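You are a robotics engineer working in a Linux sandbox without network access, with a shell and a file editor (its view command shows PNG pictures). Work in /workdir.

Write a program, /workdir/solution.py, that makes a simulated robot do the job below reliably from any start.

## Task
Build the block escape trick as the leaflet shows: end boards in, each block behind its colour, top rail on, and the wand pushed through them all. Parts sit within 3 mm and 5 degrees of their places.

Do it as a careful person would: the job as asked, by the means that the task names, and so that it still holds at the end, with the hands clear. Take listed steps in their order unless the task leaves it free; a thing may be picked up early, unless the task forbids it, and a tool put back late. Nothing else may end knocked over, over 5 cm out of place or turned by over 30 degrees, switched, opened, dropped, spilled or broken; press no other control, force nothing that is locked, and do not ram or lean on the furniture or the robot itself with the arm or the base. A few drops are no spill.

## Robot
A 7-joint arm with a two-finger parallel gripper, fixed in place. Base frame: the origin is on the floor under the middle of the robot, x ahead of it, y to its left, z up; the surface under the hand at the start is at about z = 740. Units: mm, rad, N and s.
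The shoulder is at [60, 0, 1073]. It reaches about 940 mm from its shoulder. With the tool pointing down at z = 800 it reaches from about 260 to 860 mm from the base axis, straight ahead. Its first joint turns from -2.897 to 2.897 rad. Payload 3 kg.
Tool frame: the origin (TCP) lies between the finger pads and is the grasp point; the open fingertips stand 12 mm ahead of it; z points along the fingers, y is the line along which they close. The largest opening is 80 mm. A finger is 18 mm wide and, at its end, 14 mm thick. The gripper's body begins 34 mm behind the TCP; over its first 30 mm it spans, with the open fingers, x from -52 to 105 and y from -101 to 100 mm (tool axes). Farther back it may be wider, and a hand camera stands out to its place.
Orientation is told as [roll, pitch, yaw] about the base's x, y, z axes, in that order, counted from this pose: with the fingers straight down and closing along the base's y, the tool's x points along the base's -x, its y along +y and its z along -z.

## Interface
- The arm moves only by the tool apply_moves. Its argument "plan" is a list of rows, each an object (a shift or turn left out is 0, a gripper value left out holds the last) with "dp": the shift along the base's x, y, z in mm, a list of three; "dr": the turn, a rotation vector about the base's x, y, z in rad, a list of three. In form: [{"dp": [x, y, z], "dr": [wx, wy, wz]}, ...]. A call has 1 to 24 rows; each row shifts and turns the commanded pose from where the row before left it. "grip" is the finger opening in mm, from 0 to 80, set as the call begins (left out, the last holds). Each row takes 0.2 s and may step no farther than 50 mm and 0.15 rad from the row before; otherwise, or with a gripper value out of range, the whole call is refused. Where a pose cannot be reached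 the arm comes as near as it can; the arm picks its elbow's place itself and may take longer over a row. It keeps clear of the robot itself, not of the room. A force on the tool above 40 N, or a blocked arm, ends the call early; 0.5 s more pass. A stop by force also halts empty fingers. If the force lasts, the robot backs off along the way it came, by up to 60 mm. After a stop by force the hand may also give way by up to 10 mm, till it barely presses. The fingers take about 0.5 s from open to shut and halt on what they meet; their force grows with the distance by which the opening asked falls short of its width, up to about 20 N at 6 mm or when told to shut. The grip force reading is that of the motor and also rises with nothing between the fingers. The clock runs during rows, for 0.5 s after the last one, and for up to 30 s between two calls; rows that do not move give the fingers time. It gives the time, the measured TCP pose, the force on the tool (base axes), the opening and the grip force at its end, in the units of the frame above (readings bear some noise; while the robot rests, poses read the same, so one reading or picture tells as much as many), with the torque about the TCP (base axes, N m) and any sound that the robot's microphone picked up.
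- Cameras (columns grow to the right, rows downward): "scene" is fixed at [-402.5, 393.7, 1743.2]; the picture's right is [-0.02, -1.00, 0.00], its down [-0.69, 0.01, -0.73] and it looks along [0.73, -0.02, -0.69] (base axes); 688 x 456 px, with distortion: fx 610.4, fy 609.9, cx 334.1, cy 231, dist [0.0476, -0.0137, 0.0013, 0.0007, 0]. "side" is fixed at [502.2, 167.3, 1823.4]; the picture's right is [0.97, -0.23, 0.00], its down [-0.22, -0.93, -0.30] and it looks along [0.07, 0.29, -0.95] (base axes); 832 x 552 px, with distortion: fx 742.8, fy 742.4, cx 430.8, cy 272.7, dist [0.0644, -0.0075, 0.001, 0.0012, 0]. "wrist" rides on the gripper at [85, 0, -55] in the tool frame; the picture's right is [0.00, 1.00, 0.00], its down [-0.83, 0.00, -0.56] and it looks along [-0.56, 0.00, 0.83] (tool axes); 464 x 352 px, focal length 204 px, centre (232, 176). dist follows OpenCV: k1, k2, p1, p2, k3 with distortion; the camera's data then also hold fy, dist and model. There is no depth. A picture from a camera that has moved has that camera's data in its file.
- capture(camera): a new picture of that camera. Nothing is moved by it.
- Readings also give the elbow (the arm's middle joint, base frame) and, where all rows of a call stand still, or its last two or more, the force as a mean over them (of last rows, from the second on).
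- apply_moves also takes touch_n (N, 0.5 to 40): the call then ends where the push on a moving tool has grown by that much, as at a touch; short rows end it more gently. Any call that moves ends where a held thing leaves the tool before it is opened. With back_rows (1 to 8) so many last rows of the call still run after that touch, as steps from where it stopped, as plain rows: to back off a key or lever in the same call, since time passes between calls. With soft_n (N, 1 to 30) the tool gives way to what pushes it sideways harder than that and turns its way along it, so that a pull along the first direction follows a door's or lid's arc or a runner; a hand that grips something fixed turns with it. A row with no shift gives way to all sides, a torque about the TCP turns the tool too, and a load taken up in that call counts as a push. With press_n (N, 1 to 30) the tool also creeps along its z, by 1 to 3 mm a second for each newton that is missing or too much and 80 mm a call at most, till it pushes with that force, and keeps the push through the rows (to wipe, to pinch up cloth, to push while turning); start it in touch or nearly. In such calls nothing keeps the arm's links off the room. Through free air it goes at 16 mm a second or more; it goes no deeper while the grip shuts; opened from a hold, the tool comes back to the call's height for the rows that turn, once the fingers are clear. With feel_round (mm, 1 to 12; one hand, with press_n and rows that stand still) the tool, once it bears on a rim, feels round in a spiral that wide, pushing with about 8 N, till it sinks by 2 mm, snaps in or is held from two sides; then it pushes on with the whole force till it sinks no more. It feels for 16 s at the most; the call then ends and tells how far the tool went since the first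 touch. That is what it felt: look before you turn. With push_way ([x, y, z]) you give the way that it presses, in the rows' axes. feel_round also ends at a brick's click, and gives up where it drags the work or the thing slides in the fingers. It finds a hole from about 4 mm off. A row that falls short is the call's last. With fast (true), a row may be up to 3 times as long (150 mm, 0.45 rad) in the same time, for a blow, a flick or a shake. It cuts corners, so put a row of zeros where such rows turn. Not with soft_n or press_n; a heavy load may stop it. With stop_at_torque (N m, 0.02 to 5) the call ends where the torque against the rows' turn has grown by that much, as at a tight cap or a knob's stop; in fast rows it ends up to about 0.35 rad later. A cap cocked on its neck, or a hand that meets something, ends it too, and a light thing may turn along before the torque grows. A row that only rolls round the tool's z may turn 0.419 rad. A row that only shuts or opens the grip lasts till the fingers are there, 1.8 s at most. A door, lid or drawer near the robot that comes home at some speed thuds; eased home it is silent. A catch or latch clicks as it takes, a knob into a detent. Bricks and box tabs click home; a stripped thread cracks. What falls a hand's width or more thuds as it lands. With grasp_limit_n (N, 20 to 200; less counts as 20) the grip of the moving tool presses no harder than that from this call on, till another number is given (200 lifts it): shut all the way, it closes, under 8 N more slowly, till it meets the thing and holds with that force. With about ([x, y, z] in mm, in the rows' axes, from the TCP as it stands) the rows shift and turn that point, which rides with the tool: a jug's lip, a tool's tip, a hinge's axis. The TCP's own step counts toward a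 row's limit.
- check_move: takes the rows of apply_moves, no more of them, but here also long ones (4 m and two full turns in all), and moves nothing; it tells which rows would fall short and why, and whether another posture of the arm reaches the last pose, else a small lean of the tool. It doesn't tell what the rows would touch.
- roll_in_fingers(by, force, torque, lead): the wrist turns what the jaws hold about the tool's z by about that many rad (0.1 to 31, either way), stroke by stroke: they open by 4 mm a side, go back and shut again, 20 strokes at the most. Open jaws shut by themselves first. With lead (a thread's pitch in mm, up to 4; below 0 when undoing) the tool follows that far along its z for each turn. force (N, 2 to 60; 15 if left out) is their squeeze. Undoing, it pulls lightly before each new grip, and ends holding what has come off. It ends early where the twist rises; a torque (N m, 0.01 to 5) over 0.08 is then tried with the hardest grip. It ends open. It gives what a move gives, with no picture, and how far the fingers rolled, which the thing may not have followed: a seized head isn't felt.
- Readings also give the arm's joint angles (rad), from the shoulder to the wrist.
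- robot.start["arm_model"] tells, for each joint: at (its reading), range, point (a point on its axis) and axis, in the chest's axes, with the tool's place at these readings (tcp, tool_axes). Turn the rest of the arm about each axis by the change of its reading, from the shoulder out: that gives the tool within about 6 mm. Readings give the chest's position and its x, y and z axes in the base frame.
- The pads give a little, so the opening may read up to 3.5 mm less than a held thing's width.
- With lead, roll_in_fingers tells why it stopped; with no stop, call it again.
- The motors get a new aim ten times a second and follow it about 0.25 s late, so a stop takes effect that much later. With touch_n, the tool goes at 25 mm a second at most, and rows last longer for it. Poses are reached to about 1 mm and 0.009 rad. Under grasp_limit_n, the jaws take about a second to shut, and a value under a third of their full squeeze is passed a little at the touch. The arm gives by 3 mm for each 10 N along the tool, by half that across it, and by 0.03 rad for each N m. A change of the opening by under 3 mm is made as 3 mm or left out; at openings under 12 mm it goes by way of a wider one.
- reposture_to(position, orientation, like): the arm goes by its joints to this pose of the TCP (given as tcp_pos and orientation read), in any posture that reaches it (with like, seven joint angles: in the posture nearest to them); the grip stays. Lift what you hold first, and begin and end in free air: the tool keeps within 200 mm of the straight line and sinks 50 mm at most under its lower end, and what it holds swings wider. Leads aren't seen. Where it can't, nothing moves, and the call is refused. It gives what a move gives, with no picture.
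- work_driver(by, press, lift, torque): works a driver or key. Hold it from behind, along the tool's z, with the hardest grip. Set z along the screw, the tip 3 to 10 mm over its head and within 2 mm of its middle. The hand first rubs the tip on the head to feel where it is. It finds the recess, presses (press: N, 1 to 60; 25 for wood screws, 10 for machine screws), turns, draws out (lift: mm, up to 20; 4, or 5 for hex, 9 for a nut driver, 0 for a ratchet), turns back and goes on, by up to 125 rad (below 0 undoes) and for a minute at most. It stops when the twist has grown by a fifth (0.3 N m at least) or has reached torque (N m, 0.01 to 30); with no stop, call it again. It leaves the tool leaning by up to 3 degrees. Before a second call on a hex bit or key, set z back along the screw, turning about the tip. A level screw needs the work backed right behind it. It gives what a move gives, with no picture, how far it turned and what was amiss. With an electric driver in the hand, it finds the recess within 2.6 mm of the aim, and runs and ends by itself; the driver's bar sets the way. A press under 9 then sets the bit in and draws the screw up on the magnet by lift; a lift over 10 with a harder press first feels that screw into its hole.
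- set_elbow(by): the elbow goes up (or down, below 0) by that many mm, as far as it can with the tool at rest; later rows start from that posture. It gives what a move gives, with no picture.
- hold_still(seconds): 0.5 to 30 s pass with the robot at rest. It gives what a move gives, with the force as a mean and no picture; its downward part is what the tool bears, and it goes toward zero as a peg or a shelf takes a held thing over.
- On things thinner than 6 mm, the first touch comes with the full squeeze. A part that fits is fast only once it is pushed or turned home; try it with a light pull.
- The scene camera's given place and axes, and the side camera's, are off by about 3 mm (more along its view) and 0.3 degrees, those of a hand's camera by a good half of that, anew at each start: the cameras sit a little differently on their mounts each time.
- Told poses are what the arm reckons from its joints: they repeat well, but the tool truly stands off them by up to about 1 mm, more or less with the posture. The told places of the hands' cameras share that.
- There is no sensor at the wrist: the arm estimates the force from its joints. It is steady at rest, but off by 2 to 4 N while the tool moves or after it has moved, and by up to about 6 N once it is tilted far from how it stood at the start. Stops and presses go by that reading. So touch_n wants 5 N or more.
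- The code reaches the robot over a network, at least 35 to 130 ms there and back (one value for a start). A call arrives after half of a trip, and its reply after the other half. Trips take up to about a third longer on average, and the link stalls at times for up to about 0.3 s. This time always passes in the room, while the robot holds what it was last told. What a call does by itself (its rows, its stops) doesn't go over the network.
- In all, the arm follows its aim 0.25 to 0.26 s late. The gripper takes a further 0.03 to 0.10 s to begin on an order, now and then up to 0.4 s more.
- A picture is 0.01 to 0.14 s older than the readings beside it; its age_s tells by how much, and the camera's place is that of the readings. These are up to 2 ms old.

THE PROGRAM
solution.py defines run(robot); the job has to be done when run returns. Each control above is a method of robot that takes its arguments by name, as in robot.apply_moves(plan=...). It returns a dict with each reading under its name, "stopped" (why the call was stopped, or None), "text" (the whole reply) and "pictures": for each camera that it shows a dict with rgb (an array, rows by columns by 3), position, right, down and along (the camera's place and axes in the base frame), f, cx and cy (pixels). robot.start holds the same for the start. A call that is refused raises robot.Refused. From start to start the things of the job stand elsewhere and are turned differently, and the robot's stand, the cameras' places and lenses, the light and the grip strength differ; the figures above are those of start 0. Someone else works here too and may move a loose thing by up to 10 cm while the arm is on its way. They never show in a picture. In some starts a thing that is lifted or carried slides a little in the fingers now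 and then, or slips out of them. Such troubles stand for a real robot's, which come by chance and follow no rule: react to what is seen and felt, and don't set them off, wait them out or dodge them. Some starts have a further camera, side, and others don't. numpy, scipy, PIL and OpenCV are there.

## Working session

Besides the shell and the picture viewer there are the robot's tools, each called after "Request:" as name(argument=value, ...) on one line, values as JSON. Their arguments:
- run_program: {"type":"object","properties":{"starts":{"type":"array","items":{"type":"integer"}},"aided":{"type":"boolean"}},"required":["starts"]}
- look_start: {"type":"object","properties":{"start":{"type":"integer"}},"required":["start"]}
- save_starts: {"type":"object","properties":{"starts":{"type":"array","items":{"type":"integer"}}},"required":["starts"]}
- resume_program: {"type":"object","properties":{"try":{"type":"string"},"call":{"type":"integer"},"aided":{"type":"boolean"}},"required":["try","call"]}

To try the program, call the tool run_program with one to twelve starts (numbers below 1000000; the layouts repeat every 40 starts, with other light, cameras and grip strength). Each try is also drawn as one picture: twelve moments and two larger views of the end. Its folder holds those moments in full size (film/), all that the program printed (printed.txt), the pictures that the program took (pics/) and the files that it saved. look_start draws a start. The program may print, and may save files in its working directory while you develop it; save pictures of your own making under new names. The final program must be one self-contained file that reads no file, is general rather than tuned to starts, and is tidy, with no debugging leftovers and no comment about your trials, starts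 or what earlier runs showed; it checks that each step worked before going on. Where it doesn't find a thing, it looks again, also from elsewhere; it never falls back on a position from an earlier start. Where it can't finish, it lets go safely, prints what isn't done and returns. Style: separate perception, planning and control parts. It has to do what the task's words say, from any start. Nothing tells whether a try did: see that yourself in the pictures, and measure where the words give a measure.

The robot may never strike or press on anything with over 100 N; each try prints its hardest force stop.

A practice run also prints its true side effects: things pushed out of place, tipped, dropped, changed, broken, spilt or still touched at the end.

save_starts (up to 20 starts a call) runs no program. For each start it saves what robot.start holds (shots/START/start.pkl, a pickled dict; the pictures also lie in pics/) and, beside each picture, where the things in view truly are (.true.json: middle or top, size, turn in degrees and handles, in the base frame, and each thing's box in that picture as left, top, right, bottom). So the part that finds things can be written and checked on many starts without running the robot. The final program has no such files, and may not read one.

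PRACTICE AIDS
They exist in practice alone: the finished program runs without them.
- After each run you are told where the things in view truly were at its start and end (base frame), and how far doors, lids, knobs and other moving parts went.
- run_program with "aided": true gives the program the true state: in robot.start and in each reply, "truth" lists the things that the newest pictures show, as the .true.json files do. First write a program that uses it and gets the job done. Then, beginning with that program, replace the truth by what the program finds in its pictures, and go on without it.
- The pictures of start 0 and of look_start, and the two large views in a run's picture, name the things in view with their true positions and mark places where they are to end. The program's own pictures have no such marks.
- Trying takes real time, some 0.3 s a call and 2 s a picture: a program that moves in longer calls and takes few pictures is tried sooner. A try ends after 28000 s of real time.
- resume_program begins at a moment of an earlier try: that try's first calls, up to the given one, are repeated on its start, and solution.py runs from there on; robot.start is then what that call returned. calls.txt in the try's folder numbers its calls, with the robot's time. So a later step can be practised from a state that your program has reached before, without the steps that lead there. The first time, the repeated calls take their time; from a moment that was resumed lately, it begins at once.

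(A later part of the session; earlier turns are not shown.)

```bash
cd /workdir && cat src/40_control.py
```

```text
# ======================================================================================
# Control
# ======================================================================================

TOUCH, GENTLY = 7.0, 2.5
WAND_SLACK = 1.4
NUDGES = 1.5 * np.array([(0, 0), (0, 0), (1, 0), (-1, 0), (0, 1), (0, -1), (1, 1), (-1, -1), (1, -1), (-1, 1)])


class Setback(Exception):
    """A step went wrong in a way that a new look and a new try may mend."""


class Trouble(Exception):
    """The job cannot be finished."""


class Arm:
    """The robot's controls, in terms of poses."""

    def __init__(self, robot):
        self.robot = robot
        self.read(robot.start)
        self.aim = self.pose

    def read(self, reply):
        self.pose = tool_pose(reply['tcp_pos'], *reply['orientation'][::-1])
        self.gap, self.joints = reply['finger_gap'], reply['joint angles']

    def call(self, control, **arguments):
        """Runs a control that moves, and tells whether it ran to its end."""
        try:
            reply = control(**arguments)
        except self.robot.Refused as refusal:
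            raise Setback(f'a move was refused ({refusal})') from refusal
        self.read(reply)
        done = not reply['stopped'] and 'out of reach' not in reply['text']
        if not done:
            self.aim = self.pose
        return done

    def follow(self, poses, step=48.0, **options):
        """Goes through the poses in straight lines; tells whether it got to the last."""
        rows = []
        for pose in poses:
            move, spin = difference(self.aim, pose)
            count = int(max(np.linalg.norm(move) / step, np.linalg.norm(spin) / 0.145)) + 1
            rows += [{'dp': (move / count).tolist(), 'dr': (spin / count).tolist()}] * count
            self.aim = pose
        return all(self.call(self.robot.apply_moves, plan=rows[k:k + 24], **options) for k in range(0, len(rows), 24))

    def feel(self, pose, step=5.0):
        """Goes slowly towards a pose, and stops at a touch."""
        return self.follow([pose], step=step, touch_n=TOUCH)

    def feel_round(self, way):
        """Presses lightly that way, and feels round for an opening where the load bears on a rim."""
        self.call(self.robot.apply_moves, plan=[{'dp': [0, 0, 0]}] * 2, press_n=6, feel_round=2, push_way=way.tolist())
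        self.aim = self.pose

    def settle(self, goal, back, lever):
        """Takes out the error across the way back, also that of a point as far from the tool as the lever."""
        for _ in range(3):
            move, spin = difference(self.pose, goal)
            move -= back * (move @ back)
            if np.linalg.norm(move) + lever * np.linalg.norm(spin) < 0.8:
                break
            aim = displaced(self.aim, 0.6 * move, 0.6 * spin)
            self.follow([moved(aim, 4 * back), aim])

    def grip(self, gap):
        self.follow([self.aim] * 3, grip=float(gap))

    def holds(self, width):
        return -5.0 < self.gap - width < 3.0

    def raise_elbow(self):
        if abs(self.joints[2]) > 0.6:
            self.call(self.robot.set_elbow, by=400)

    def picture(self):
        return self.robot.capture(camera='wrist')['pictures']['wrist']


class Builder:
    """Does the job, step by step, and checks each step."""

    def __init__(self, robot):
        start = robot.start
        self.arm, self.scene, self.load = Arm(robot), Scene(), None
        chest = frame(*start['chest axes'], start['chest position'])
        self.planner = Planner(self.scene, Reach(start['arm_model'], chest, self.arm.pose))
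        self.heading = heading_of(start['pictures']['scene'])

    # ---------------------------------------------------------------- moving and looking

    def move(self, poses, **options):
        if not self.arm.follow(poses, **options):
            if not self.has_slipped():
                self.planner.failed.append(poses[-1])
            raise Setback('the arm was stopped on its way')

    def travel(self, goal, gap=None):
        path = self.planner.path(self.arm.aim, goal, max(gap or 0, self.arm.gap), self.load)
        if path is None:
            self.planner.failed.append(goal)
            raise Setback('there is no clear way')
        self.move([*path, goal], **({'grip': float(gap)} if gap else {}))

    def look(self, held=Boxes()):
        if self.load:
            self.load.thing.pose = self.load.pose(self.arm.pose)
        return View(self.arm.picture(), self.arm.pose, self.arm.gap, self.scene.mount, self.scene.cast, held)

    def look_at(self, target, distance, yaws, slant=32 * DEG):
        """Views of a target, with the camera facing about these ways."""
        views = []
        for yaw in yaws:
            pose = self.planner.viewpoint(target, distance, yaw, slant, self.load)
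            if pose is not None:
                self.travel(pose)
                views.append(self.look(self.load.solids() if self.load else Boxes()))
        return views

    def has_slipped(self):
        return self.load is not None and not self.arm.holds(self.load.grasp['width'])

    def persist(self, action, *arguments, tries=4):
        """Runs an action till it goes through without a setback."""
        for _ in range(tries):
            try:
                return action(*arguments)
            except Setback as setback:
                reason = setback
                with contextlib.suppress(Setback):
                    self.recover()
        raise Trouble(reason)

    def recover(self):
        """Notes a load that has slipped out, and brings the hand up into the open."""
        arm = self.arm
        if self.has_slipped():
            self.load.thing.lose(self.load.pose(arm.pose)[:3, 3])
            self.load = None
        elif self.load and self.load.thing.seat:
            self.let_go(self.load.thing.pose)
        if arm.aim[2, 3] < CRUISE - 30:
            arm.feel(moved(arm.aim, (CRUISE - 30 - arm.aim[2, 3]) * Z))
        arm.raise_elbow()

    # ---------------------------------------------------------------- finding the things

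    def survey(self):
        """Looks over the table from above, and finds the large things."""
        scene = self.scene
        self.move([moved(self.arm.aim, max(SURVEY_CLEAR - self.arm.aim[2, 3], 0) * Z)])
        views = []
        for sweep in survey_sweeps(self.heading):
            for pose in sweep:
                self.travel(pose)
                views.append(self.look())
            scene.take_overview(views)
            if all([thing.pose is not None or scene.locate(thing, views) for thing in scene.furniture]):
                break
        if scene.plinth.pose is None:
            raise Trouble('the plinth was not found')

    def calibrate(self):
        """Looks at the plinth from all sides, to learn its place and how the camera sits on the hand."""
        scene = self.scene
        centre = scene.plinth.pose[:3, 3]
        views = self.look_at(centre, 170, outward(centre) + np.array([2, 1, 0, -1]) * QUARTER)
        if not (views and scene.calibrate(views) and scene.read_dots(views)):
            self.hunt(scene.plinth)
            raise Setback('the plinth is not where it was seen')
        for thing in scene.furniture[1:]:
            if thing.pose is not None:
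                scene.adopt(thing, [thing.pose], scene.overview + views)

    def find_parts(self):
        scene = self.scene
        for tray, parts in ((scene.wand_tray, scene.parts[-2:]), (scene.block_tray, scene.parts[:-2])):
            centre = (scene.plinth if tray.pose is None else tray).pose[:3, 3]
            sides = outward(centre) + np.array([-45, 45]) * DEG
            views = scene.overview if tray is scene.wand_tray else self.look_at(centre, 230, sides)
            for part in parts:
                part.lose(centre)
                scene.locate(part, views, centre, 60 if tray is scene.wand_tray else 140)
        self.find_lost_parts()

    def find_lost_parts(self):
        for part in self.scene.parts:
            if part.pose is None:
                self.hunt(part)
                part.seat = self.scene.seat_of(part, part.pose)

    def hunt(self, thing):
        """Looks for a thing round where it was last known to be, then farther and farther off."""
        scene = self.scene
        last = thing.whereabouts if thing.pose is None else thing.pose[:2, 3]
        tiles = sorted(workplace(190), key=lambda tile: np.linalg.norm(tile - last))
        twist = np.clip(polar(self.arm.aim)[3] / DEG - 40, -90, 20)
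        for turned, centre in [(0, last), (90, last)] + [(45, tile) for tile in tiles[:14]]:
            sides = outward(centre) + (np.array([0, 80]) + twist + turned) * DEG
            views = self.look_at(np.append(centre, TABLE + 15), 180 + thing.shape.radius, sides)
            scene.refresh([scene.block_tray, scene.wand_tray] + scene.loose(thing, self.load and self.load.thing), views)
            if views and scene.locate(thing, views, centre):
                return
        raise Trouble(f'the {thing.name} was not found')

    def sight_load(self, view):
        if self.has_slipped():
            raise Setback(f'the {self.load.thing.name} slipped out')
        if self.scene.track_held(self.load.thing, view):
            self.load.grasp['pose'] = inverse(self.load.thing.pose) @ view.tool

    def check(self, parts, views):
        """Notes which of the parts the views show in their places."""
        scene = self.scene
        for part in parts:
            if scene.track(part, views):
                part.seat = scene.seat_of(part, part.pose)
            else:
                part.lose(part.pose[:3, 3])

    def inspect(self, parts):
        """Checks the parts from both sides of the plinth; with the wand in, from beyond its ends."""
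        plinth, views = self.scene.plinth, []
        out, skew = (WAND_END, 35 * DEG) if self.scene.wand.seat else (0, 0)
        sides = [(way, yaw_of(plinth.pose) + way * QUARTER + skew) for way in (-1, 1)]
        for way, yaw in sorted(sides, key=lambda side: abs(wrap(side[1] - yaw_of(self.arm.aim @ TOOL_DOWN)))):
            views += self.look_at(carry(plinth.pose, (way * out, 0, BLOCK_Z)), 190 - out / 3, [yaw], slant=45 * DEG)
        if not self.scene.track_plinth(views):
            self.hunt(plinth)
        self.check(parts, views)

    # ---------------------------------------------------------------- taking hold

    def approach(self, thing, plan):
        """Brings the open hand in front of a grasp that was planned on a look from there; returns that plan."""
        scene = self.scene
        for looks in range(5):
            chosen = plan(thing, self.arm.aim)
            if chosen is None:
                return None
            standoff = thing.pose @ chosen[0]['pose'] @ shift(z=-STANDOFF)
            distance, angle = apart(standoff, self.arm.aim)
            if looks and distance < 20 and angle < 12 * DEG:
                return chosen
            self.travel(standoff, chosen[1])
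            view = self.look()
            if thing.seat:
                scene.track_plinth([view])
            if not scene.track(thing, [view]):
                thing.lose(thing.pose[:3, 3])
                raise Setback(f'the {thing.name} is not where it was')
            scene.refresh(scene.loose(thing), [view])
        raise Setback(f'the {thing.name} could not be made out well')

    def seize(self, thing, grasp, gap):
        tool = thing.pose @ grasp['pose']
        standoff = tool @ shift(z=-STANDOFF)
        self.move([standoff, tool @ shift(z=-30)], step=25.0, grip=float(gap))
        self.arm.feel(tool)
        if apart(self.arm.pose, tool)[0] < 3.0:
            self.arm.grip(0)
            if self.arm.holds(grasp['width']):
                self.load = Load(thing, grasp)
                self.load.allow_for(inverse(tool) @ self.arm.pose)
                return
            self.arm.grip(gap)
        self.planner.failed.append(tool)
        self.arm.follow([standoff], step=15.0)
        raise Setback(f'the {thing.name} could not be gripped')

    def fetch(self, thing, direct):
        """Takes up a part; tells whether there was a grasp for it."""
        chosen = self.approach(thing, lambda part, hand: self.planner.grasp(part, hand, direct))
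        if chosen:
            self.seize(thing, *chosen)
            thing.views = []
            raised = moved(self.arm.aim, LIFT * Z)
            self.move([moved(self.arm.aim, 15 * Z)], step=8.0)
            self.move([raised], step=15.0)
        return bool(chosen)

    # ---------------------------------------------------------------- setting down

    def present(self, places):
        """Brings the load in front of one of the places; returns it, and the tool's pose for letting go there."""
        thing, plinth_sought = self.load.thing, False
        for looks in range(6):
            thing.pose = self.load.pose(self.arm.pose)
            chosen = self.planner.place(self.load, places)
            if chosen is None:
                return None
            place, goal = chosen
            hover = moved(goal, place.back * place.hover)
            distance, angle = apart(hover, self.arm.aim)
            if looks and distance < 15 and angle < 10 * DEG:
                return chosen
            self.travel(hover)
            view = self.look()
            self.sight_load(view)
            if place.anchor and (not self.scene.track_plinth([view]) or place.misses == 3) and not plinth_sought:
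                self.hunt(self.scene.plinth)
                plinth_sought = True
        raise Setback(f'the {thing.name} does not keep still in the fingers')

    def insert(self, place, goal):
        """Guides the load into its place, and makes sure that it went all the way."""
        arm, back, thing = self.arm, place.back, self.load.thing
        across = np.cross(back, place.pose[:3, 1]), place.pose[:3, 1]
        goal = moved(goal, np.dot(NUDGES[place.misses % len(NUDGES)], across))
        hover, mouth = moved(goal, back * place.hover), moved(goal, back * (place.entry + 3))

        def short():
            return (arm.pose - goal)[:3, 3] @ back

        def push():
            arm.feel(moved(arm.aim, -back * (short() + 2.5 * back[2])), step=GENTLY)

        self.move([hover])
        if arm.feel(mouth):
            if place.anchor:
                arm.settle(mouth, back, thing.shape.radius * 0.7)
            push()
        if place.anchor and thing.shape is not WAND:
            for remedy in (push, push, lambda: arm.feel_round(-back)):
                if place.leeway * 0.7 < short() < place.entry + 4 and not self.has_slipped():
                    remedy()
        if self.has_slipped():
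            raise Setback(f'the {thing.name} slipped out')
        if short() > place.leeway:
            place.misses += 1
            arm.follow([hover], step=12.0)
            raise Setback(f'the {thing.name} did not go in')

    def let_go(self, like):
        """Opens the fingers and backs off; the thing is taken to lie as it was held."""
        load, self.load = self.load, None
        load.thing.pose = load.thing.shape.nearest(load.pose(self.arm.pose), like)
        load.thing.views = []
        self.arm.grip(load.grasp['width'] + RELEASE)
        self.move([self.arm.aim @ shift(z=-back) for back in (8, 20, 40, STANDOFF)])

    def deliver(self, direct):
        """Sets the load in its place or, where that cannot be done with this grasp, on a spare place."""
        scene, thing = self.scene, self.load.thing
        chosen = self.present(thing.places) if direct else None
        if chosen is None:
            spare = self.planner.spare_place(thing, self.load.grasp[None], 0)
            chosen = spare and self.present([spare[0]])
        if chosen is None:
            raise Setback(f'there is nowhere to set the {thing.name} down')
        place = chosen[0]
        self.insert(*chosen)
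        self.let_go(place.pose)
        if place.anchor:
            thing.seat, thing.pose = place, scene.in_holes(scene.wand_offset()) if thing is scene.wand else place.pose
            views = [self.look()]
            scene.track_plinth(views)
            self.check([thing], views)
        else:
            Ground().settle(thing.shape, thing.pose[None])

    def push_wand(self):
        """Takes the wand by its free end and pushes it farther in."""
        scene, wand = self.scene, self.scene.wand
        chosen = self.approach(wand, self.planner.stroke)
        if chosen is None:
            wand.lose(wand.pose[:3, 3])
            raise Setback('there is no way to take hold of the wand')
        grasp, gap, way = chosen
        self.seize(wand, grasp, gap)
        level = WAND.nearest(scene.in_holes(scene.wand_offset()), wand.pose) @ grasp['pose']
        self.arm.feel(level)
        self.arm.feel(moved(level, way), step=GENTLY)
        self.let_go(wand.pose)
        wand.pose = scene.in_holes(scene.wand_offset())

    # ---------------------------------------------------------------- the steps of the job

    def is_done(self, part):
        return part.seat is not None and (part is not self.scene.wand or abs(self.scene.wand_offset()) < WAND_SLACK)

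    def carry_on(self, thing):
        """Takes a part one move nearer to its place, or first moves a part that is in its way."""
        if not self.load and not self.fetch(thing, direct=True):
            other = self.planner.hindrance(thing, self.arm.aim)
            if other is None or not self.fetch(other, direct=False):
                thing.lose(thing.pose[:3, 3])
                raise Setback(f'there is no way to take hold of the {thing.name}')
        self.deliver(direct=self.load.thing is thing)

    def install(self, thing):
        for _ in range(12):
            self.find_lost_parts()
            if self.is_done(thing):
                return
            if thing.seat:
                self.push_wand()
            else:
                self.carry_on(thing)
        raise Trouble(f'the {thing.name} could not be brought to its place')

    def assemble(self, steps, inspected):
        """Does the steps in their order, till a look from the sides shows the inspected parts in their places."""
        for _ in range(4):
            for step in steps:
                while waiting := [part for part in step if not self.is_done(part)]:
                    easy = (p for p in waiting if p.pose is not None and self.planner.grasp(p, self.arm.aim, indirect=False))
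                    self.persist(self.install, next(easy, waiting[0]) if len(waiting) > 1 else waiting[0], tries=16)
            self.persist(self.inspect, inspected)
            if all(map(self.is_done, inspected)):
                return
        raise Trouble('the parts do not stay in their places')

    def build(self):
        scene = self.scene
        self.persist(self.survey)
        self.persist(self.calibrate)
        self.persist(self.find_parts)
        steps = assign_places(scene)
        self.assemble(steps[:-2], scene.parts[:-2])
        self.assemble(steps, scene.parts[-2:])

    def give_up(self):
        """Sets down what the hand holds, on a spare place or else right below, and lifts the hand clear."""
        if self.load:
            with contextlib.suppress(Trouble):
                self.persist(lambda: self.load and self.deliver(direct=False), tries=2)
        with contextlib.suppress(Setback):
            if self.load:
                self.arm.feel(moved(self.arm.aim, (TABLE + 12 - self.arm.aim[2, 3]) * Z))
                self.let_go(self.load.thing.pose)
            self.recover()


def run(robot):
    builder = Builder(robot)
    try:
        builder.build()
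    except Trouble as trouble:
        builder.give_up()
        missing = [part.name for part in builder.scene.parts if not builder.is_done(part)]
        print(f'Not finished: {trouble}. Not in place: {", ".join(missing) or "none that is known"}.')
```

```bash
cd /workdir && cat src/20_perception.py
```

```text
# ======================================================================================
# Perception
# ======================================================================================

LINEAR = ((np.arange(256) / 255) ** 2.2).astype(np.float32)
DARKEST = 0.004
OAK = np.array([1.48, 1.0, 0.49], np.float32)

# Colour in white light; how much white glare may add to it; its spread; its least and greatest log brightness.
PALETTE = {
    'yellow': ((1.0, 0.7, 0.025), 0.1, 0.04, -3, 9),
    'red': ((1.0, 0.048, 0.06), 0.3, 0.045, -4, 9),
    'green': ((0.11, 1.0, 0.27), 0.25, 0.045, -4.3, 9),
    'blue': ((0.033, 0.17, 1.0), 0.4, 0.05, -4, 9),
    'orange': ((1.0, 0.23, 0.018), 0.12, 0.035, -3.5, 9),
    'purple': ((0.41, 0.15, 1.0), 0.5, 0.045, -3.5, 9),
    'oak': ((1.0, 0.625, 0.26), 0.25, 0.035, -2.5, 9),
    'teak': ((1.0, 0.49, 0.15), 0.05, 0.03, -2.5, 0.7),
    'walnut': ((1.0, 0.46, 0.26), 2.5, 0.035, -3.5, -0.5),
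    'baize': ((0.25, 1.0, 0.67), 1.5, 0.05, -9, -1.4),
    'black': ((1.0, 1.0, 1.0), 0.0, 0.05, -9, -1.3),
    'grey': ((1.0, 0.92, 0.75), 9.0, 0.03, -1.8, 9),
    'ivory': ((1.0, 0.88, 0.68), 9.0, 0.04, -1.5, 9),
    'white': ((1.0, 0.95, 0.86), 9.0, 0.035, -0.3, 9),
}


def pick(image, pixels, outside=cv2.BORDER_REPLICATE):
    """The values of an image at these pixels, which have any shape (..., 2)."""
    flat = np.asarray(pixels, np.float32).reshape(-1, 2)
    padded = np.concatenate([flat, np.zeros((1024 - len(flat) % 1024, 2), np.float32)]).reshape(-1, 1024, 2)
    values = cv2.remap(image, padded, None, cv2.INTER_LINEAR, borderMode=outside)
    return values.reshape((-1,) + image.shape[2:])[:len(flat)].reshape(pixels.shape[:-1] + image.shape[2:])


def blurred(image, sigma):
    return cv2.GaussianBlur(image, (0, 0), sigma)


def chroma(light):
    """Hue and saturation as a point of a plane that has white at its origin."""
    roots = np.sqrt(np.asarray(light, np.float32))
    return roots / roots.sum(-1, keepdims=True) @ np.array([[0.866, 0.5], [-0.866, 0.5], [0, -1]], np.float32)


def hue_chart(colour):
    """How well each cell of the chroma plane suits a colour, with glare on it or warmed by light from the table."""
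    light, glare, spread = PALETTE[colour][:3]
    warmths = np.linspace(0, 0.8, 5) if colour in BLOCKS else [0]
    shades = chroma([(np.array(light) + white) * OAK ** warmth
                     for warmth in warmths for white in glare * np.linspace(0, 1, 16) ** 2])
    cells = np.stack(np.meshgrid(*[np.arange(2 * CHART) / CHART - 1] * 2), -1)
    miss = np.min([((cells - shade) ** 2).sum(2) for shade in shades], axis=0)
    return np.exp(-0.5 * miss / spread ** 2).astype(np.float32)


CHART = 80
CHARTS = {colour: hue_chart(colour) for colour in PALETTE}


def colour_cast(views):
    """The colour of the light, from the table, which is the commonest warm colour in the pictures."""
    light = np.concatenate([view.light[20:220:3, 100:360:3].reshape(-1, 3) for view in views]) + 0.1 * DARKEST
    warmth = np.log(light[:, 1] / light[:, 2])
    table = light[warmth > np.percentile(warmth, 85) - 0.3]
    return np.median(table / table[:, 1:2], axis=0) / OAK


class View:
    """A picture of the hand's camera, with the places of the camera and of the hand with what it holds."""

    def __init__(self, picture, tool, gap, mount, cast=1.0, held=Boxes()):
        axes = np.column_stack([picture[key] for key in ('right', 'down', 'along')])
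        self.told = frame(*Rotation.from_matrix(axes).as_matrix().T, picture['position'])
        self.pose = self.told @ mount
        self.tool, self.cast = tool, cast
        self.focal = picture['f']
        self.centre = np.array([picture['cx'], picture['cy']]) - 0.5
        self.light = LINEAR[picture['rgb']]
        self.size = np.array(self.light.shape[1::-1])
        self.hand = (fingers(gap) + PALM + held).at(tool)
        self.free = self.beside_hand()
        self.level = np.median(self.light[self.free > 0].mean(1))

    @property
    def eye(self):
        return self.pose[:3, 3]

    def pixels(self, seen):
        """The pixels of points that are given in the camera's frame."""
        return seen[..., :2] * (self.focal / np.maximum(seen[..., 2:], 1)) + self.centre.astype(seen.dtype)

    def project(self, points):
        return self.pixels(carry(inverse(self.pose), points))

    def frames(self, pixels, margin=3):
        return ((pixels > margin) & (pixels < self.size - 1 - margin)).all(-1)

    def beside_hand(self):
        free = np.ones(self.light.shape[:2], np.float32)
        for corners in self.project(self.hand.grown(1.0).corners()).reshape(-1, 8, 2):
            cv2.fillConvexPoly(free, cv2.convexHull(np.round(corners).astype(np.int32)), 0)
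        return free

    def hues(self):
        """For each pixel, its cell in the hue charts and its log brightness."""
        light = blurred(self.light, 0.8) / np.float32(self.cast * self.level) + 0.01
        return (chroma(light) + 1) * CHART, np.log(light.mean(2))

    def likeness(self, colour):
        """How well each pixel has that colour, from 0 to 1."""
        if colour == 'vivid':
            return np.max([self.likeness(name) for name in BLOCKS], axis=0)
        cells, brightness = self.hues()
        beyond = brightness - np.clip(brightness, *PALETTE[colour][3:])
        return pick(CHARTS[colour], cells) * np.exp(-0.5 * (beyond / 0.3) ** 2)

    def evidence(self, colour, sigma):
        """A blurred map of a colour or, without one, of the edges' doubled angle; then whether it is in sight."""
        return self.layers(colour, 2 ** (round(2 * np.log2(np.clip(sigma, 0.7, 16))) / 2))

    @functools.lru_cache(maxsize=30)
    def layers(self, colour, sigma):
        if colour:
            layers = [blurred(self.likeness(colour), sigma)]
        else:
            smooth = np.log(blurred(self.light, sigma) + DARKEST)
            dx, dy = (cv2.Sobel(smooth, -1, k, 1 - k, scale=(sigma + 0.5) / 8) for k in (1, 0))
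            xx, xy, yy = ((first * second) @ np.ones(3, np.float32) for first, second in ((dx, dx), (dx, dy), (dy, dy)))
            layers = [layer / (xx + yy + 0.15 ** 2) for layer in (yy - xx, -2 * xy)]
        return cv2.merge([layer * self.free for layer in layers] + [self.free])


def worth_of(group, eyes):
    """The worth of the samples as seen from these eyes, which are given in the same frame."""
    a, b = (eyes @ group[key].T - (group['point'] * group[key]).sum(1) for key in ('face', 'other'))
    squareness = np.minimum(a, b) / np.linalg.norm(eyes, axis=1, keepdims=True)
    return np.clip(4 * squareness - 0.6, 0, 1) * group['crease'] + (a * b < 0) * group['outline']


def rate(shape, poses, views, blur, thin=1, blockers=Boxes()):
    """For each pose: how much the pictures speak for the shape there, and the worth of the samples in sight."""
    gain, sight = np.zeros((2, len(poses)))
    for view in views:
        seen = (inverse(view.pose) @ poses).astype(np.float32)
        depth = seen[:, 2, 3]
        margin = -shape.radius * view.focal / np.maximum(depth, 1)[:, None]
        chosen = np.nonzero((depth > 0) & view.frames(view.pixels(seen[:, :3, 3]), margin))[0]
        for part in np.array_split(chosen, len(chosen) // 1500 + 1) if len(chosen) else ():
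            axes, centres = seen[part, :3, :3], seen[part, None, :3, 3]
            eyes = -(centres @ axes)[:, 0]
            sigma = blur * view.focal / max(np.median(depth[chosen]), 60)
            for colour, group in [(None, shape.edges[::thin]), *shape.colours.items()]:
                points = group['point'] @ axes.transpose(0, 2, 1) + centres
                worth = worth_of(group, eyes) * ~blockers.hide(carry(poses[0], group['point']), view.eye)
                if colour:
                    found = pick(view.evidence(colour, 0.7 * sigma), view.pixels(points), cv2.BORDER_CONSTANT)
                    value = found[..., 0] - (0.7 if colour == 'oak' else 0.35) * (worth > 0) * found[..., 1]
                    worth = worth * shape.colour_worth
                else:
                    run = group['tangent'] @ axes.transpose(0, 2, 1)
                    u, v = (run[..., k] * points[..., 2] - points[..., k] * run[..., 2] for k in (0, 1))
                    size = u * u + v * v + 1e-6
                    out = group['radius'][:, None] * unit(group['face'] + group['other']) @ axes.transpose(0, 2, 1)
                    found = pick(view.evidence(None, sigma), view.pixels(points + out), cv2.BORDER_CONSTANT)
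                    value = ((u * u - v * v) * found[..., 0] + 2 * u * v * found[..., 1]) / size - 0.2 * found[..., 2]
                    worth = worth * thin
                gain[part] += (worth * value).sum(1)
                sight[part] += (np.maximum(worth, 0) * found[..., -1]).sum(1)
    return gain, sight


def spun(poses, moves, angles, axis=Z):
    """Each pose with each pair of a shift and a turn about its own origin, as an array (poses, pairs, 4, 4)."""
    result = np.repeat(poses[:, None], len(moves), axis=1)
    result[..., :3, :3] = Rotation.from_rotvec(np.outer(angles, axis)).as_matrix() @ result[..., :3, :3]
    result[..., :3, 3] += moves
    return result


def resting_poses(shape, places, step, rests):
    """Ways for the shape to lie on the table at these places, turned in steps that move its corners by about step."""
    poses = []
    for rest in rests:
        halves = shape.distance(rest, turn(Z * np.pi) @ rest)[1] < 0.1
        period = np.pi if halves else 2 * np.pi
        angles = np.linspace(0, period, int(period * max(shape.radius / step, 3)) + 1, endpoint=False)
        moves = np.column_stack([places, np.full(len(places), TABLE)])
        poses.append(spun(spun(rest[None], np.zeros((len(angles), 3)), angles)[0], moves, np.zeros(len(moves))))
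    return np.concatenate([p.reshape(-1, 4, 4) for p in poses])


def disc(centre, radius, step):
    grid = np.mgrid[-radius:radius + 0.1:step, -radius:radius + 0.1:step].reshape(2, -1).T
    return grid[np.linalg.norm(grid, axis=1) <= radius + 0.1] + centre[:2]


class Ground:
    """The height of the table, or of what stands on it, at each place."""
    CELL, EXTENT = 2.0, 1200.0

    def __init__(self, boxes=Boxes()):
        self.heights = np.full([int(2 * self.EXTENT / self.CELL)] * 2, TABLE, np.float32)
        for corners in sorted(boxes.corners().reshape(-1, 8, 3), key=lambda c: c[:, 2].max()):
            cv2.fillConvexPoly(self.heights, cv2.convexHull(self.cells(corners)), corners[:, 2].max())

    def cells(self, points):
        return np.clip(np.round((points[..., :2] + self.EXTENT) / self.CELL), 0, len(self.heights) - 1).astype(np.int32)

    def settle(self, shape, poses):
        """The poses, raised or lowered till the shape lies on the ground; long things bridge the gaps."""
        reach = max(shape.solids.halves[0, 0] - 20, 0)
        cells = self.cells(poses[..., None, :3, 3] + np.arange(-reach, reach + 1, 9)[:, None] * poses[..., None, :3, 0])
        below = (poses[..., 2, :3] @ shape.solids.corners().T).min(-1)
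        poses[..., 2, 3] = self.heights[cells[..., 1], cells[..., 0]].max(-1) - below
        return poses


def distinct(shape, poses, gain, count, spacing):
    """The best of the poses, none of them near a better one."""
    order, best = np.argsort(-gain)[:6000], []
    while len(order) and len(best) < count:
        best.append(poses[order[0]])
        change = poses[order] - best[-1]
        unlike = np.abs(change[:, :3, 3]).max(1) + shape.radius * np.abs(change[:, :3, :3]).max((1, 2))
        order = order[unlike > spacing]
    return np.array(best)


def search(shape, poses, step, views, ground=None, axes=np.eye(3), blockers=Boxes()):
    """The best few of these poses, each improved by ever finer steps in the plane of the first two axes."""
    gain, _ = rate(shape, poses, views, 0.5 * step, 1 + len(shape.edges) // 70, blockers)
    count = np.clip(len(poses) // 200, 8, 600)
    best = distinct(shape, poses, gain, count, 2 * step)
    moves = np.array(list(itertools.product((0, -1, 1), repeat=3)), float)
    while step > 0.7:
        step, count = 0.7 * step, max(count // 2, 5)
        tried = spun(best, step * moves[:, :2] @ axes[:, :2].T, step * moves[:, 2] / shape.radius, axes[:, 2])
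        if ground:
            ground.settle(shape, tried)
        gain = rate(shape, tried.reshape(-1, 4, 4), views, 0.5 * step, 2, blockers)[0].reshape(len(best), -1)
        best = distinct(shape, tried[range(len(best)), gain.argmax(1)], gain.max(1), count, 4)
    return best


class Contour:
    """The edges that a shape at a pose shows in a view, and the edges of the picture near them."""

    def __init__(self, shape, pose, view, blockers, reach):
        edges = placed(shape.edges, pose)
        ray = unit(view.eye - edges['point'])
        facing = np.stack([(ray * edges[key]).sum(1) for key in ('face', 'other')])
        both = facing.min(0) > 0.03
        worth = np.where(both, edges['crease'], edges['outline']) * (facing.max(0) > 0.1)
        out = edges['face'] + edges['other']
        across = unit(np.cross(ray, edges['tangent']))
        across *= np.where((across * out).sum(1, keepdims=True) < 0, -1, 1)
        points = edges['point'] + edges['radius'][:, None] * np.where(both[:, None], unit(out), across)
        pixels = view.project(points)
        tangents = view.project(points + edges['tangent']) - pixels
        distance = np.linalg.norm(points - view.eye, axis=1)
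        keep = (worth > 0) & view.frames(pixels) & (np.linalg.norm(tangents, axis=1) * distance > 0.25 * view.focal)
        keep &= ~(blockers + view.hand.grown(0.7)).hide(points + ray * 1.5, view.eye)
        if len(shape.solids.poses) > 1:
            keep &= ~shape.solids.at(pose).grown(-0.6).hide(points, view.eye)
        self.view, self.index = view, np.nonzero(keep)[0]
        self.points, self.pixels, self.worth = points[keep], pixels[keep], worth[keep]
        self.tangents = unit(tangents[keep])
        self.normals = self.tangents @ np.array([[0, 1], [-1, 0]])
        self.offsets, self.strengths = self.steps_across(reach)

    def steps_across(self, reach):
        """How far from each sample the picture has steps of colour (in pixels), and how clear they are."""
        span = np.arange(-reach - 1.5, reach + 1.51, 0.5)
        grid = self.pixels[:, None] + span[:, None] * self.normals[:, None]
        profile = sum(pick(self.view.light, grid + k * self.tangents[:, None]) for k in (-1.3, 0, 1.3)) / 3
        level = profile.mean(1, keepdims=True) + DARKEST
        slope = np.linalg.norm((profile[:, 4:] - profile[:, :-4] + profile[:, 3:-1] - profile[:, 1:-3]) / level, axis=2)
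        before, peak, after = slope[:, :-2], slope[:, 1:-1], slope[:, 2:]
        offsets = span[3:-3] + np.clip(0.25 * (after - before) / np.maximum(2 * peak - before - after, 1e-6), -0.3, 0.3)
        return offsets, (peak >= before) * (peak > after) * peak ** 2 / (peak ** 2 + 0.6 ** 2)

    def slopes(self, origin):
        """How the samples move along their normals as the thing moves, and as the camera does."""
        axes = self.view.pose[:3, :3]
        seen = (self.points - self.view.eye) @ axes
        depthwise = -(self.normals * seen[:, :2]).sum(1) / seen[:, 2]
        own = np.column_stack([self.normals, depthwise]) * self.view.focal / seen[:, 2:]
        base = own @ axes.T
        return np.hstack([base, np.cross(self.points - origin, base), -own, -np.cross(seen, own)])


def slack(shifts, turns, axes=np.eye(3)):
    """The stiffness that holds a pose to within so many mm along, and degrees about, the axes."""
    both = np.kron(np.eye(2), axes)
    return both @ np.diag(np.concatenate([shifts, np.multiply(turns, DEG)]) ** -2.0) @ both.T


RESTING = slack((10, 10, 1), (0.3, 0.3, 10))
ASKEW = slack((10, 10, 6), (15, 15, 10))
RIGID = slack([1e-3] * 3, [1e-4] * 3)


class Fit:
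    """The pose of a shape that lays its edges on those of the pictures; the camera's mount may give too."""

    def __init__(self, shape, start, views, stiffness=RESTING, blockers=Boxes(), blur=2.0, mount=RIGID):
        self.pose, self.mount = start, np.zeros(6)
        prior = np.block([[stiffness, np.zeros((6, 6))], [np.zeros((6, 6)), mount]])
        for width in np.geomspace(blur, 0.6, 4 + round(blur)):
            contours = [Contour(shape, self.pose, view, blockers, np.ceil(2.5 * width + 0.5)) for view in views]
            slopes = np.concatenate([c.slopes(self.pose[:3, 3]) for c in contours])
            offsets, strengths, worth = (np.concatenate([getattr(c, key) for c in contours])
                                         for key in ('offsets', 'strengths', 'worth'))
            so_far = np.concatenate([*difference(start, self.pose), self.mount])
            step = np.zeros(12)
            for _ in range(5):
                chance = strengths * np.exp(-0.5 * ((offsets - (slopes @ step)[:, None]) / width) ** 2)
                found = chance.sum(1)
                aims = (chance * offsets).sum(1) / (found + 1e-9)
                weights = worth * found / (found + 0.3) / max(width, 1.0) ** 2
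                information = (slopes.T * weights) @ slopes + prior
                step = np.linalg.solve(information, slopes.T @ (weights * aims) - prior @ so_far)
            self.pose = displaced(self.pose, step[:3], step[3:6])
            self.mount += step[6:]
            for view in views:
                view.pose = view.pose @ shift(*step[6:9]) @ turn(step[9:])
        self.contours, self.misses, self.weights = contours, aims - slopes @ step, weights
        self.seen = worth.sum()
        self.match = (worth * np.minimum(found, 1)).sum() / max(self.seen, 1e-9)
        self.spread = np.sqrt(np.diag(np.linalg.inv(information)))[:6]
```

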